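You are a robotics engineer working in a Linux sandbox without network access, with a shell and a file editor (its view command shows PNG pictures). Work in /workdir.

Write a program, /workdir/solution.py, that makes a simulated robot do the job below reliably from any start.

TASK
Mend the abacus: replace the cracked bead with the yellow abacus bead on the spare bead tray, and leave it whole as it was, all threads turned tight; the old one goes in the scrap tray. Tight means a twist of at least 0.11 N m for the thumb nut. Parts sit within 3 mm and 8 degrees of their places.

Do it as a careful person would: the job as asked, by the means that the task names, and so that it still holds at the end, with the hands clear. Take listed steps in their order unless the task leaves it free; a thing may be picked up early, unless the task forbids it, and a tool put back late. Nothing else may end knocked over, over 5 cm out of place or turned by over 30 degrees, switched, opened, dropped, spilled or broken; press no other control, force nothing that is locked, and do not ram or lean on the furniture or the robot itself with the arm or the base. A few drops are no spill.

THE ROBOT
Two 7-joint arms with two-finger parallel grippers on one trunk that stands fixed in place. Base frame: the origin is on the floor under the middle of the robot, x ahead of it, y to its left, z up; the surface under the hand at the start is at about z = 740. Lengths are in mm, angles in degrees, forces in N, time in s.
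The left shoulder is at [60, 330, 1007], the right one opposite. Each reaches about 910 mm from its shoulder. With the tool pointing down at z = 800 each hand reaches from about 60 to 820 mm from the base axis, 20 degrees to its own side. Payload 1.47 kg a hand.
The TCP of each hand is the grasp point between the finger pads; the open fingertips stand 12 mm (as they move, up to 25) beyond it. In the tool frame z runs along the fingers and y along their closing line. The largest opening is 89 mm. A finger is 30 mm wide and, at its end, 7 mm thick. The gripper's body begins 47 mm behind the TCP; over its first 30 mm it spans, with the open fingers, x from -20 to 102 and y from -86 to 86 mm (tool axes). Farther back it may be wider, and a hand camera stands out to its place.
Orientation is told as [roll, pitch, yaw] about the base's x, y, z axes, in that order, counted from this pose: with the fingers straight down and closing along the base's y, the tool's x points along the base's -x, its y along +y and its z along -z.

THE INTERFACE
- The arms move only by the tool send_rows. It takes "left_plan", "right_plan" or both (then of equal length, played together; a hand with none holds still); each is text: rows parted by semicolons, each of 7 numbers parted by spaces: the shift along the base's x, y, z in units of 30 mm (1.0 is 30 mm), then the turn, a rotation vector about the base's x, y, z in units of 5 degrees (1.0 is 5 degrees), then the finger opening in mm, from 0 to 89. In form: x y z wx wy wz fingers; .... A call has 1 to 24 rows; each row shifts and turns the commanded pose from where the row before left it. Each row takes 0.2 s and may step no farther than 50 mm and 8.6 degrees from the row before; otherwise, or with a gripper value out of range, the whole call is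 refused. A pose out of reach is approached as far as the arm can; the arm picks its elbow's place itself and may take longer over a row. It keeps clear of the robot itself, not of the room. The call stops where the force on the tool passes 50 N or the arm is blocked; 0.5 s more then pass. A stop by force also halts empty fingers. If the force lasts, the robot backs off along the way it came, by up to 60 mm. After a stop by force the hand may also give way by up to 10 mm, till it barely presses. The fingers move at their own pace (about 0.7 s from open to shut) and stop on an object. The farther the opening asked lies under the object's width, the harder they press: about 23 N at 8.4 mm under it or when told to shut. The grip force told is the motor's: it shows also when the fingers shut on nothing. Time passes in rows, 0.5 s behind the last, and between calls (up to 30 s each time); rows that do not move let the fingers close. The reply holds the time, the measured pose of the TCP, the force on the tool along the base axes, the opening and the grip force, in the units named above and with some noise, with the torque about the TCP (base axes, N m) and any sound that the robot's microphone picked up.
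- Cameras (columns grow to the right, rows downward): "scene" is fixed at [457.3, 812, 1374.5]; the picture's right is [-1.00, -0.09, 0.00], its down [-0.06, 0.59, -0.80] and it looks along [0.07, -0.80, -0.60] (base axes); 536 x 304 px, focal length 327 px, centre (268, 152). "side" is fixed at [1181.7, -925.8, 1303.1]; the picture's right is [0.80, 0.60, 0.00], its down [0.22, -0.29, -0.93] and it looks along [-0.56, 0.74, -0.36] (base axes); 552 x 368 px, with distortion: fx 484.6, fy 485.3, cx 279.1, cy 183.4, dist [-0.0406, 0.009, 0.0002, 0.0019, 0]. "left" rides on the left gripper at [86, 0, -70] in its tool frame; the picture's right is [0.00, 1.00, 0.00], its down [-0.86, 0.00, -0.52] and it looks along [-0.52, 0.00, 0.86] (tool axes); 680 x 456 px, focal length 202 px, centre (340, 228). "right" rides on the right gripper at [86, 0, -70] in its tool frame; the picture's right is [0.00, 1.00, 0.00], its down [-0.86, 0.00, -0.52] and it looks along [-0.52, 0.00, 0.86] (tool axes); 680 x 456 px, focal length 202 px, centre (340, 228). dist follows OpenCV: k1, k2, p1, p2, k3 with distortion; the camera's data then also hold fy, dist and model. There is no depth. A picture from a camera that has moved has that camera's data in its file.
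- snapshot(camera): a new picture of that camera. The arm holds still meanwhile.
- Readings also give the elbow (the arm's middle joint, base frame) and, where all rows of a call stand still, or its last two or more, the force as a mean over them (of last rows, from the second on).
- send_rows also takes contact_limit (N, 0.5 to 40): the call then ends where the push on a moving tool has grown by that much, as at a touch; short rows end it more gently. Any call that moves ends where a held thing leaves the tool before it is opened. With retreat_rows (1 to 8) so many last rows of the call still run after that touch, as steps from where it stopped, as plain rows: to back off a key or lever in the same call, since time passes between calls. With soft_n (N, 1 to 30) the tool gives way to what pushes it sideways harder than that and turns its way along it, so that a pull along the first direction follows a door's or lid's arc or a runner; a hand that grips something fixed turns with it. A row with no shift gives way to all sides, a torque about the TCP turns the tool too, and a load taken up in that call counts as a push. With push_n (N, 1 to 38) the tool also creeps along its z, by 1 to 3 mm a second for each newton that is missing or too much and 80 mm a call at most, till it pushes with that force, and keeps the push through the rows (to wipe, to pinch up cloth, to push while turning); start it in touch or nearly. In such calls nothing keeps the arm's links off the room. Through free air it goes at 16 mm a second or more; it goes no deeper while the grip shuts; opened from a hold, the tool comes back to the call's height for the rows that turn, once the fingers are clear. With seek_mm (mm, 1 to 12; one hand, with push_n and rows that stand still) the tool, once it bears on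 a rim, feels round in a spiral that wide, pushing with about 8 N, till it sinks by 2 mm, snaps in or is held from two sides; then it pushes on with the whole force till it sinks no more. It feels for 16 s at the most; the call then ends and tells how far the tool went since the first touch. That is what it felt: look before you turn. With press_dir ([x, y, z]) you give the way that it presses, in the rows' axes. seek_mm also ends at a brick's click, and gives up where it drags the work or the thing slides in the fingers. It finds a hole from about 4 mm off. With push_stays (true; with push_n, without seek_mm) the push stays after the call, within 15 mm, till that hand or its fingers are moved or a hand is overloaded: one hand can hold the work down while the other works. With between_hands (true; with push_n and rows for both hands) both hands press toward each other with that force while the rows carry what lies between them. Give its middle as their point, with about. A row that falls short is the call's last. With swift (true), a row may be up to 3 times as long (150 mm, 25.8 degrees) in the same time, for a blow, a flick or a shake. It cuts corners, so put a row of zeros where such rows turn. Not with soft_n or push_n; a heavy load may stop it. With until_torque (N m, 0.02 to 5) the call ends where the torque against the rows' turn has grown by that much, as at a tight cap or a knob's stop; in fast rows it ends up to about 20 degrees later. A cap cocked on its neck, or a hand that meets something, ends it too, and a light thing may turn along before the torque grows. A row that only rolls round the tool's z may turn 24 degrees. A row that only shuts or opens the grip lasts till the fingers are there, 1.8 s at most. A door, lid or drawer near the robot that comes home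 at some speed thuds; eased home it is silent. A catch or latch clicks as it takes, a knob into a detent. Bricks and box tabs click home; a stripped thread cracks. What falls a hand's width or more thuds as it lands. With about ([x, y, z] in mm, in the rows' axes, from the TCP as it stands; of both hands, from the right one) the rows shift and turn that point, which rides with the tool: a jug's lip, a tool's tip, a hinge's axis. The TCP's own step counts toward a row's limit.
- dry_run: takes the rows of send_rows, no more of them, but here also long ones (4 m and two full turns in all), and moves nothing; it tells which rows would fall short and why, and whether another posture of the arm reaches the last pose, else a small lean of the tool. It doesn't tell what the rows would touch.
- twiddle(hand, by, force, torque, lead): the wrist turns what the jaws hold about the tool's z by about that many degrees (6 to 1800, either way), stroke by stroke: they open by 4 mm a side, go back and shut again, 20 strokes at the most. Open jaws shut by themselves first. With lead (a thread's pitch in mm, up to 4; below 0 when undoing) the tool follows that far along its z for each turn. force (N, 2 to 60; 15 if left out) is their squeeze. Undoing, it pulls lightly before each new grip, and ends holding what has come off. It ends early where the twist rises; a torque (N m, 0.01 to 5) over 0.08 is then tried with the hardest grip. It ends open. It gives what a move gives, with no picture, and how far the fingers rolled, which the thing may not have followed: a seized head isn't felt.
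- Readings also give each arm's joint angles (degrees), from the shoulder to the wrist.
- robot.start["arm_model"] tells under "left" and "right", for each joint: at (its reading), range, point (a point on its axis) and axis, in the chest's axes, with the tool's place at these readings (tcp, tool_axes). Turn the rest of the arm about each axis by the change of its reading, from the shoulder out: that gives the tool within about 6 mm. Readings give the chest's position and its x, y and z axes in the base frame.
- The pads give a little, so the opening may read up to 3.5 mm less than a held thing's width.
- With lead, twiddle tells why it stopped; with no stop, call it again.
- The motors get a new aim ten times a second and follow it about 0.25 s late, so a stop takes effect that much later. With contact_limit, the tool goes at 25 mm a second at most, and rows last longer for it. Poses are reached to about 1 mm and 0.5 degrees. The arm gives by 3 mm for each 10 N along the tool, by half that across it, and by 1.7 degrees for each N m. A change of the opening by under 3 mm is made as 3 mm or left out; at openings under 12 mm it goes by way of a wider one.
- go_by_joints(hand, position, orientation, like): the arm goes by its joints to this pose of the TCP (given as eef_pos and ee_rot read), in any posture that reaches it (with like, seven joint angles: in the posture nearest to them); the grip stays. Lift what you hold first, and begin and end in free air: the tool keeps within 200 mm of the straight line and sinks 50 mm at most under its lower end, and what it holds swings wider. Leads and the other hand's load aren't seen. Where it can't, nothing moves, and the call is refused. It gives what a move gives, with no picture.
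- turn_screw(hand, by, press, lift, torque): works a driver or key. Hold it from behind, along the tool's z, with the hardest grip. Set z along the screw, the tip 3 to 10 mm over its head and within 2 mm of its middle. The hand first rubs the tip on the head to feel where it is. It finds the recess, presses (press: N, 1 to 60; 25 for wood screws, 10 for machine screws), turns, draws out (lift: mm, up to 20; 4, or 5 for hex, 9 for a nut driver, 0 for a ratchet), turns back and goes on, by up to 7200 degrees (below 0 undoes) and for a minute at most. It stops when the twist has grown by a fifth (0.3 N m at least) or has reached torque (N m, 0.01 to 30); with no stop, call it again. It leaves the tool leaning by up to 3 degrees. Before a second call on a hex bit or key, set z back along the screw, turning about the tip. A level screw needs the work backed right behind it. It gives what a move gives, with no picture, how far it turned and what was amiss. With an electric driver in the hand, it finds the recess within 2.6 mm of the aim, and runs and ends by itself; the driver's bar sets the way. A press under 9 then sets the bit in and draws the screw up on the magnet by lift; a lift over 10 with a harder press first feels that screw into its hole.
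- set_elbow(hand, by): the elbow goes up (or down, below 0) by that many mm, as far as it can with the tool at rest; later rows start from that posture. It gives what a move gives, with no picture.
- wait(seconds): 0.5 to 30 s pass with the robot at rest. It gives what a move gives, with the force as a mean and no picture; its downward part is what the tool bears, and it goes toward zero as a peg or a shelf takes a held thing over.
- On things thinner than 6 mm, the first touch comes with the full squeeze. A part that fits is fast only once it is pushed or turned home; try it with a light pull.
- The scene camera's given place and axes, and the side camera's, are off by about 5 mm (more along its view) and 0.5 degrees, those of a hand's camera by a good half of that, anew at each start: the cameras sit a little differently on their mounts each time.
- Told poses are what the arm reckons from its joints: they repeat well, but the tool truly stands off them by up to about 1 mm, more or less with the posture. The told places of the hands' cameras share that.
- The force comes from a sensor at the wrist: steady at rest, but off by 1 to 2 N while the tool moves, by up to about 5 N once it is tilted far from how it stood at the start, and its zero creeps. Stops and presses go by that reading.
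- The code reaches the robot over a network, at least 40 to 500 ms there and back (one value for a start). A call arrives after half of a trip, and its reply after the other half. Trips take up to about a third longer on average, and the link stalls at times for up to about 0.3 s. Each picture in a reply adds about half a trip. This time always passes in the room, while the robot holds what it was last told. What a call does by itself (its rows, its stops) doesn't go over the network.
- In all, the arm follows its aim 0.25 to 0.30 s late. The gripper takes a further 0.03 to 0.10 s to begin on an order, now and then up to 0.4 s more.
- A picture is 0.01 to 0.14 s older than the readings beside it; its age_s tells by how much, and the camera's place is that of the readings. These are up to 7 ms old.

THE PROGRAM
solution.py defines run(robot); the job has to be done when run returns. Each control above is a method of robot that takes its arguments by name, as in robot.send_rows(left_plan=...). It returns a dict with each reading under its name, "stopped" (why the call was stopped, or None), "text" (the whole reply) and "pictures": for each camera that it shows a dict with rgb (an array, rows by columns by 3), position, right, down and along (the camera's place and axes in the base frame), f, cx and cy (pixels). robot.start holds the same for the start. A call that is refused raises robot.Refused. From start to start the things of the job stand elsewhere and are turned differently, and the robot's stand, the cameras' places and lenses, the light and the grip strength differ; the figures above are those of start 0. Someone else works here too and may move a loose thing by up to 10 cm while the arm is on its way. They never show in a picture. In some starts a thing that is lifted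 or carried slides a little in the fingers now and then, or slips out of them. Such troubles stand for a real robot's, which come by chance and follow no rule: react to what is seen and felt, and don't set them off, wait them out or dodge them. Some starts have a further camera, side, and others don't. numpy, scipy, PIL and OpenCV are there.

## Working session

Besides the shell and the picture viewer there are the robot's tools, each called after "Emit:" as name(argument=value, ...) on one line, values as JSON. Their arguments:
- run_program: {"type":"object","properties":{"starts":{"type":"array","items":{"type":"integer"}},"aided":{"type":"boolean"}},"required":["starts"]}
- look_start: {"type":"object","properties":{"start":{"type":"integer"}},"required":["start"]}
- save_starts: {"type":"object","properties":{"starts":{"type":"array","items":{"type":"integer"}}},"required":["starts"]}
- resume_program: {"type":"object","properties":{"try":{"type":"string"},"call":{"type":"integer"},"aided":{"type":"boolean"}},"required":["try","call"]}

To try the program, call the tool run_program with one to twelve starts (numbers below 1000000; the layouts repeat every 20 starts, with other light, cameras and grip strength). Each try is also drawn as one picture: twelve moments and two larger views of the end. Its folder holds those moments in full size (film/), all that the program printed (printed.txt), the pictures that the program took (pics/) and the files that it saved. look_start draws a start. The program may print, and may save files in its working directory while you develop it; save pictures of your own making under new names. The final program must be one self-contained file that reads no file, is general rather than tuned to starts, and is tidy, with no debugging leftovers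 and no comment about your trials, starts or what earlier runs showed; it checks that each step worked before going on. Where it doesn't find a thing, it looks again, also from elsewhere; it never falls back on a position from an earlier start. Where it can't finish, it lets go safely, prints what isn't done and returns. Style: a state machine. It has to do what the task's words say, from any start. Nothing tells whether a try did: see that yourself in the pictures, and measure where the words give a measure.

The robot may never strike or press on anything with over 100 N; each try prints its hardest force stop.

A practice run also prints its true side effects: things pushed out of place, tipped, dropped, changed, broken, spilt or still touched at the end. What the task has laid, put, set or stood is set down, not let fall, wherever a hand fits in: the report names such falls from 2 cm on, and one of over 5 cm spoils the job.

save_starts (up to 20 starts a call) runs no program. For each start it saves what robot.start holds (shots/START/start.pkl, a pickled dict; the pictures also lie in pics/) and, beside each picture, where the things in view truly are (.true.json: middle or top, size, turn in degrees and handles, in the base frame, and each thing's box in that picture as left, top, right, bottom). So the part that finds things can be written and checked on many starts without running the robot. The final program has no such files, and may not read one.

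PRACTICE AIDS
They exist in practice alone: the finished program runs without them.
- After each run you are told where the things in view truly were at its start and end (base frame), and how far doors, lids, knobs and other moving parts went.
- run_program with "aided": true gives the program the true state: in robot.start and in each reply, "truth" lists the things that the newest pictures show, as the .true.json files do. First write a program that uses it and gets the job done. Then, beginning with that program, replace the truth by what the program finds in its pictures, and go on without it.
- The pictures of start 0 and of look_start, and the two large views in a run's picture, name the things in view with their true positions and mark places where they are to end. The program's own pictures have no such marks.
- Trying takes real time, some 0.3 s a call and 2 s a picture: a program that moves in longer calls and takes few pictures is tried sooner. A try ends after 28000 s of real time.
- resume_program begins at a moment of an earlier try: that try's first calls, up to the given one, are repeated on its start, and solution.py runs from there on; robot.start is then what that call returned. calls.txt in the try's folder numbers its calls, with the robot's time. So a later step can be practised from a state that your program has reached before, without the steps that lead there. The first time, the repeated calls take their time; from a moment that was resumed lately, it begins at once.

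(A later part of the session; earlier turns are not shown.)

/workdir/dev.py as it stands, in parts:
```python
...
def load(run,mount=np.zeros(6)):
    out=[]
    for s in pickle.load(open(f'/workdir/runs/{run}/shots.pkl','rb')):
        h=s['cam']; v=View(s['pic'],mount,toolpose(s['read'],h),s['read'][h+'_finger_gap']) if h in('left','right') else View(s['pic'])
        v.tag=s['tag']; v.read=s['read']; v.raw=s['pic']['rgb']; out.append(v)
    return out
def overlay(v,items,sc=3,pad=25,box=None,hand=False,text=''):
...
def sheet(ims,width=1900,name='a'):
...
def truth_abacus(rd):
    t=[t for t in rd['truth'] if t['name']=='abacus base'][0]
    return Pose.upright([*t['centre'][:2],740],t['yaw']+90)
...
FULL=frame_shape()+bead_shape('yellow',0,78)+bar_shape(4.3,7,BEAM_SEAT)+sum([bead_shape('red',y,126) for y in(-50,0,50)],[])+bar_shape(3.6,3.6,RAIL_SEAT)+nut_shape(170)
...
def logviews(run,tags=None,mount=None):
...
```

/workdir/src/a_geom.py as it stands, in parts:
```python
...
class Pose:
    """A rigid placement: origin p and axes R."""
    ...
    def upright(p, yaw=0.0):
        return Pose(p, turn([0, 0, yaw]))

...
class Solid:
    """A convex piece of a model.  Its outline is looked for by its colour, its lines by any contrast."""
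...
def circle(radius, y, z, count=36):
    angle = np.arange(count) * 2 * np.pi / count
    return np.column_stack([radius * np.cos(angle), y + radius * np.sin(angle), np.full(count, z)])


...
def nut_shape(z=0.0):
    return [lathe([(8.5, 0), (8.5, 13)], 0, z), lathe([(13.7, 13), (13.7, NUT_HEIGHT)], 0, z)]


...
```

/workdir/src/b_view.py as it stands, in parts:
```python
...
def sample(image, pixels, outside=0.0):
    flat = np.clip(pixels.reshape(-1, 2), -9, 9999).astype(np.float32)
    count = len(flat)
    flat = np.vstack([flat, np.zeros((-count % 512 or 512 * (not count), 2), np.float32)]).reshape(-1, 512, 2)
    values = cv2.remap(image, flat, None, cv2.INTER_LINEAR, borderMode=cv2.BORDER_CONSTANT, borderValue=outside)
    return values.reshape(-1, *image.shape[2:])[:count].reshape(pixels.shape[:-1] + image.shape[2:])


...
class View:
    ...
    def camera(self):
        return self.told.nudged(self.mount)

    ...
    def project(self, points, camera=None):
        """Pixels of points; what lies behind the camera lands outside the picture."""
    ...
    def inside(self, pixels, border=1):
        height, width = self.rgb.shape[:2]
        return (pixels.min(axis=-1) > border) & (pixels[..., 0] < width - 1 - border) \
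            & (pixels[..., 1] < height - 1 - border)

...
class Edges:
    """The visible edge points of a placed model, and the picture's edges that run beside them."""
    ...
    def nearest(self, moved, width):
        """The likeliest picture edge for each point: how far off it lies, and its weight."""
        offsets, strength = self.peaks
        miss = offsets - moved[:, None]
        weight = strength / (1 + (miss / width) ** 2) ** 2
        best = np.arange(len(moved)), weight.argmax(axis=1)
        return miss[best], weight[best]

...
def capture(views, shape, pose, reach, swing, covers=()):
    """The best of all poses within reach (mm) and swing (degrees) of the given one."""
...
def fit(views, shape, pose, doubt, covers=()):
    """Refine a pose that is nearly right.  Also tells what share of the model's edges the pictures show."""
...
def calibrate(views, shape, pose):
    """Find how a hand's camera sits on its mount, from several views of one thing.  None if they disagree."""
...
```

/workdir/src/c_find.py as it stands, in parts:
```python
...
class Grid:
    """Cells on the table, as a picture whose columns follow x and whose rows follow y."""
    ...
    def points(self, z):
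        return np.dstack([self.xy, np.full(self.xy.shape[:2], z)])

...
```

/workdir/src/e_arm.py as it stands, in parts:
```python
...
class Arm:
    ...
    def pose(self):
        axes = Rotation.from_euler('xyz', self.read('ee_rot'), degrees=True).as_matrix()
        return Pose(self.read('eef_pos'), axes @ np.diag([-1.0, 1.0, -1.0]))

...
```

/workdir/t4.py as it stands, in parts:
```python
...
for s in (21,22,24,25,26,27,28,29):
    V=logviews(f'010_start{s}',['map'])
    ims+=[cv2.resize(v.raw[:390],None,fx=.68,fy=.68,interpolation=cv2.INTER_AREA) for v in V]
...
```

View /workdir/v/a.png

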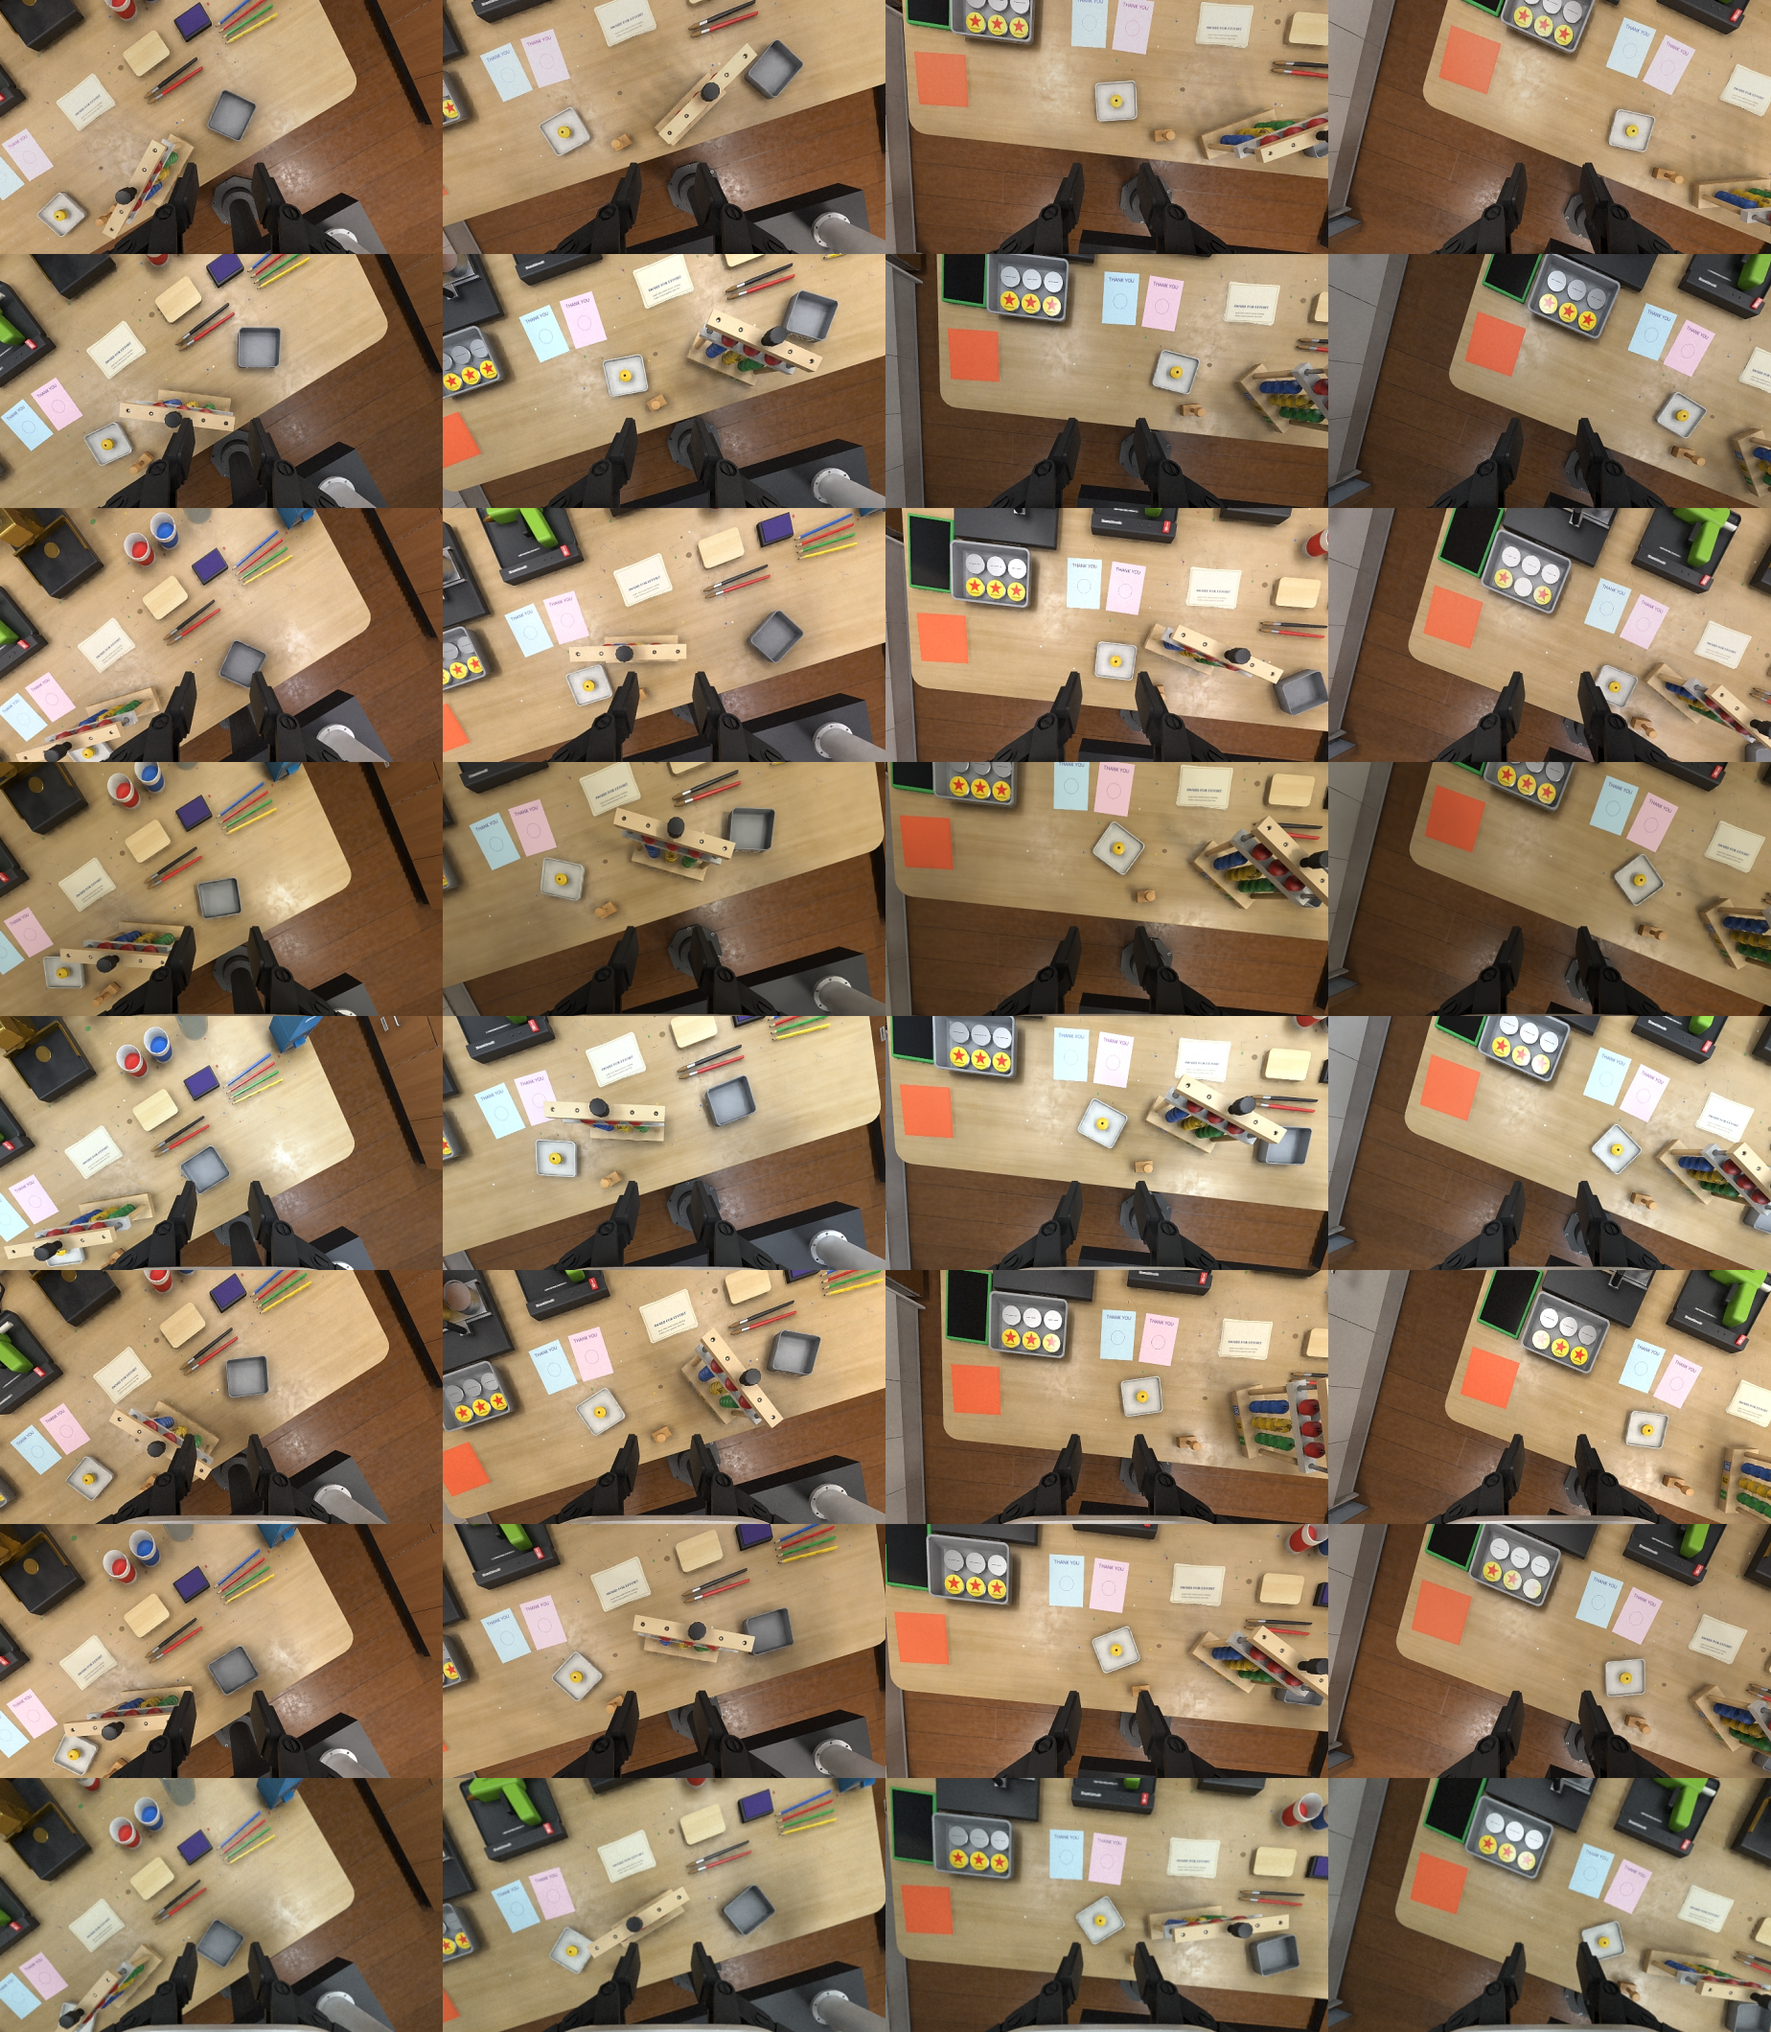

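```bash
cd /workdir && cat > t5.py <<'E'
from dev import *
g=Grid((250,850),(-450,800),3.0)
ims=[]
for s in (21,24,25,26,29):
    V=logviews(f'010_start{s}',['map']); v=V[1]
    px=v.project(g.points(740)); im=sample(v.rgb,px); lg=np.log(im+6)
    ok=v.inside(px)&(np.linalg.norm(g.xy-v.camera.p[:2],axis=-1)<1.2*(v.camera.p[2]-740))
    a=lg[...,0]-lg[...,1]; b=lg[...,1]-lg[...,2]; L=lg.mean(-1)
    wood=ok&(a>.05)&(a<.35)&(b>.15)&(b<.55)&(im[...,1]>70)
    a0,b0=np.median(a[wood]),np.median(b[wood]); print(s,a0,b0,np.median(im[wood],0),np.percentile(a[wood]-a0,[5,95]),np.percentile(b[wood]-b0,[5,95]))
    sm=cv2.GaussianBlur(lg,(0,0),.8); gr=np.sqrt((cv2.Sobel(sm,cv2.CV_32F,1,0)**2+cv2.Sobel(sm,cv2.CV_32F,0,1)**2).sum(-1)/3)/8
    T=lambda x:np.ascontiguousarray(np.clip(x,0,255).astype('u1').swapaxes(0,1)[::-1,::-1])
    ims+=[T(im),T(128+(a-a0)*800),T(128+(b-b0)*500),T(gr*3000)]
sheet(ims)
E
python3 t5.py
```

```text
21 0.16731906 0.26026273 [181.78 152.28 114.38] [-0.05  0.11] [-0.07  0.07]
24 0.16005659 0.23627234 [208.07 175.89 136.72] [-0.05  0.03] [-0.06  0.07]
25 0.1676259 0.3405273 [156.79 131.49  90.52] [-0.03  0.12] [-0.15  0.07]
26 0.10629797 0.22497392 [196.66 176.22 139.29] [-0.03  0.21] [-0.06  0.14]
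29 0.099126816 0.25133657 [173.34 156.49 119.76] [-0.03  0.05] [-0.07  0.08]
```

View /workdir/v/a.png

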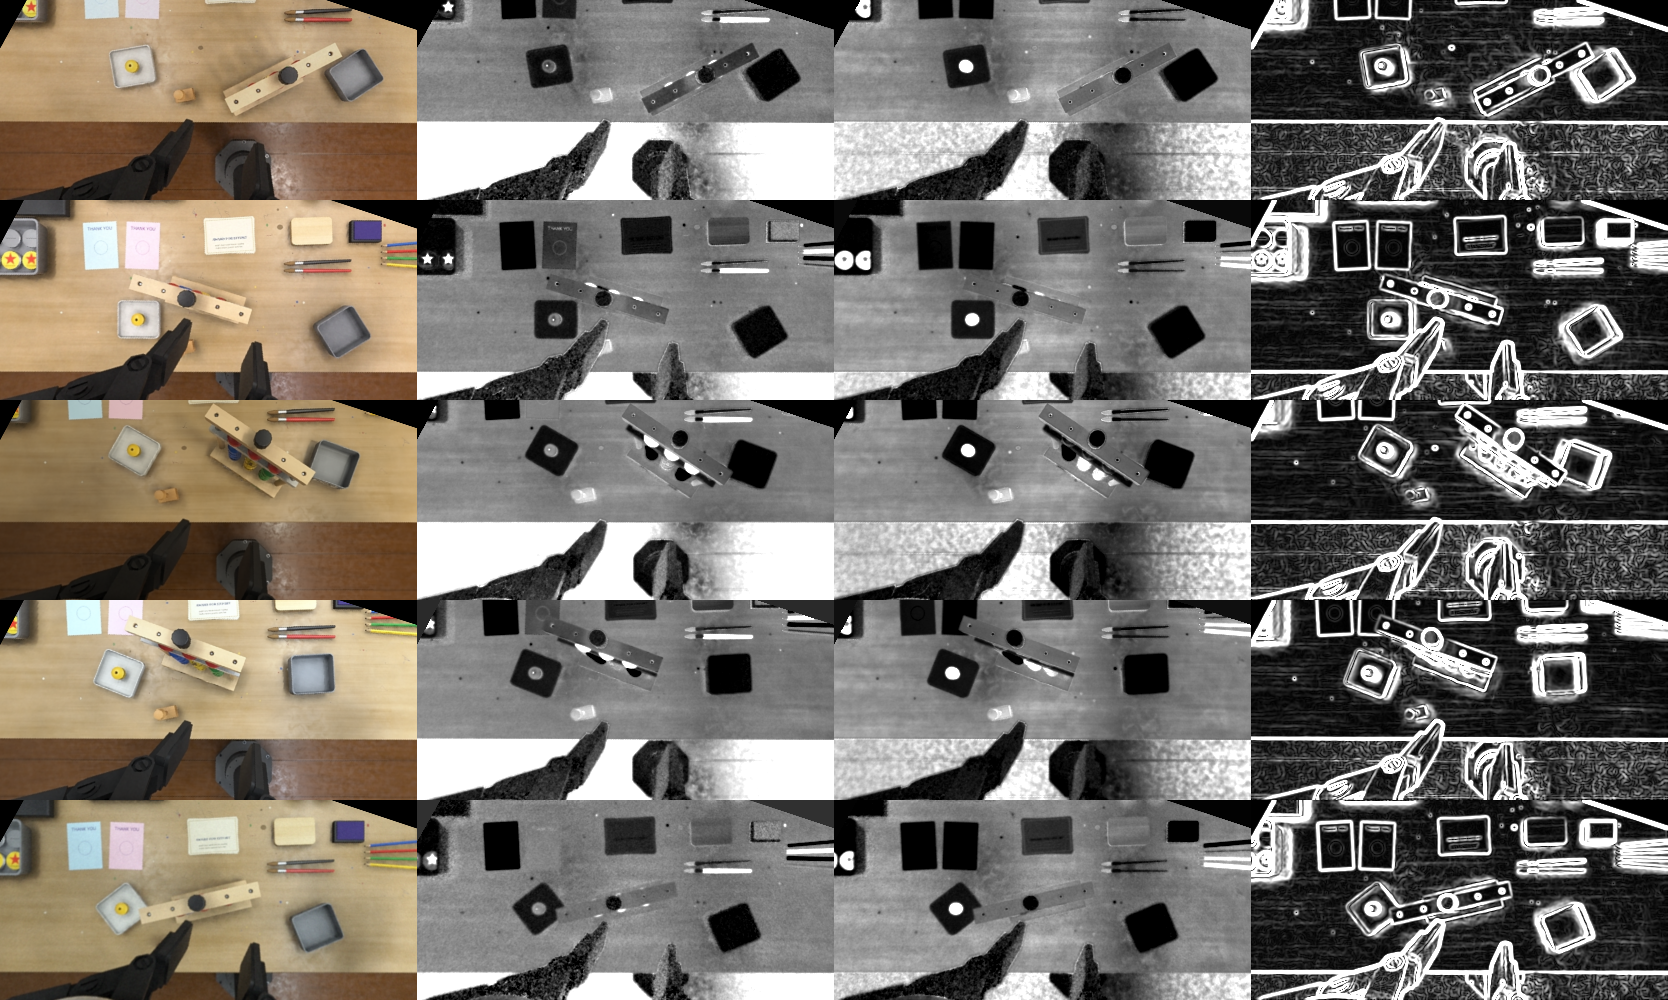

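```bash
cd /workdir && cat > t6.py <<'E'
from dev import *
for run in('009_start16','009_start17'):
    V=load(run); pose=truth_abacus(V[0].read); bare=FULL[:-2]
    r=calibrate(V[:3]+V[:1],FULL,pose); m,pose=r; print(m,pose.p)
    for v in (V[0],V[1],V[2],V[-1]):
        v.mount=m; p=capture([v],bare,truth_abacus(v.read),8,3); p,s=fit([v],bare,p,(5,5,2,.1,.1,3))
        o=[]
        for z in np.arange(-1,7,.5):
            e=Edges(v,nut_shape(170+z),p,2); o.append(e.nearest(np.zeros(len(e.points)),1.)[1].mean())
        print(v.tag,p.p,'%.1f %.2f'%(p.yaw,s),'rise',np.arange(-1,7,.5)[np.argmax(o)],np.array(o))
def tray(w,l,h,r=9,taper=0):
    ring=lambda w,l,z:np.vstack([circle(r,0,z,16)+[x,y,0] for x in(r-w/2,w/2-r) for y in(r-l/2,l/2-r)])
    return [Solid(np.vstack([ring(w-taper,l-taper,0),ring(w,l,h)]),'any')]
from scipy.optimize import minimize
ims=[]
for s,xy in((21,(615,-265)),(26,(640,-160)),(28,(540,-265))):
    V=logviews(f'010_start{s}',['map','cal']); best=None
    for v in V: v.mount=V[-1].mount
    S=tray(120,120,25); V2=V[4:6]
    c=[fit(V2,S,capture(V2,S,Pose.upright([*xy,740],y),15,10),(5,5,0,0,0,5)) for y in range(0,90,15)]
    p,q=max(c,key=lambda a:a[1]); print(p.p,p.yaw,q)
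    V3=V[:6]
    def sc(x):
        S=tray(*x); pp=fit(V2,S,p,(5,5,0,0,0,5))[0]
        return -sum((lambda e:e.nearest(np.zeros(len(e.points)),1.)[1].sum() if len(e.points) else 0)(Edges(v,S,pp,2)) for v in V3)
    print(sorted((round(sc((w,w,h))),w,h) for w in(112,114,116,118,120,122,124) for h in(22,26,30,34,38))[:4])
    ims+=[overlay(v,[(S,p)],3) for v in V[2:6]]
sheet(ims)
E
python3 t6.py
```

```text
[ 2.21  3.82 -1.24 -0.11  0.47 -0.14] [437.73  -1.66 739.26]
cal0 [437.93  -1.69 739.77] 21.1 0.84 rise -1.0 [0.92 0.91 0.87 0.79 0.7  0.63 0.54 0.48 0.42 0.38 0.35 0.33 0.3  0.28 0.27 0.25]
cal1 [437.69  -1.87 739.33] 21.0 0.85 rise -0.5 [0.71 0.75 0.73 0.68 0.61 0.54 0.48 0.42 0.38 0.33 0.31 0.29 0.28 0.28 0.25 0.26]
cal2 [437.73  -1.36 739.22] 20.9 0.82 rise -0.5 [0.67 0.79 0.77 0.62 0.47 0.36 0.3  0.27 0.24 0.22 0.21 0.18 0.18 0.18 0.18 0.17]
end [437.77  -1.58 739.26] 22.7 0.82 rise 0.0 [0.54 0.65 0.68 0.62 0.51 0.41 0.32 0.26 0.22 0.21 0.19 0.19 0.17 0.16 0.16 0.16]
[ 1.1  -2.14  1.1   0.1  -0.28 -0.22] [494.13 -49.3  740.56]
cal0 [494.05 -49.36 740.37] -29.3 0.79 rise 0.0 [0.8  0.87 0.89 0.85 0.77 0.68 0.59 0.51 0.45 0.4  0.36 0.33 0.3  0.28 0.26 0.23]
cal1 [494.07 -49.28 740.84] -29.3 0.84 rise 0.0 [0.71 0.8  0.81 0.72 0.6  0.47 0.38 0.32 0.29 0.26 0.25 0.24 0.21 0.21 0.21 0.21]
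cal2 [494.13 -49.3  740.43] -29.2 0.86 rise 0.0 [0.48 0.61 0.7  0.67 0.52 0.39 0.3  0.25 0.21 0.18 0.18 0.17 0.16 0.16 0.15 0.14]
end [494.27 -47.24 740.83] -30.2 0.78 rise 2.0 [0.35 0.37 0.4  0.46 0.55 0.64 0.7  0.69 0.59 0.47 0.38 0.32 0.28 0.26 0.25 0.25]
[ 613.17 -249.4   740.  ] 33.48300350520306 0.630057803468208
[(-257, 116, 26), (-219, 118, 26), (-217, 112, 30), (-215, 120, 26)]
[ 629.92 -141.05  740.  ] 85.38072133904011 0.43037974683544306
[(-77, 122, 38), (-76, 122, 30), (-76, 122, 34), (-74, 118, 38)]
[ 535.96 -268.26  740.  ] 6.400194978033087 0.34502923976608185
[(-70, 114, 30), (-69, 114, 26), (-68, 116, 22), (-67, 116, 26)]
```

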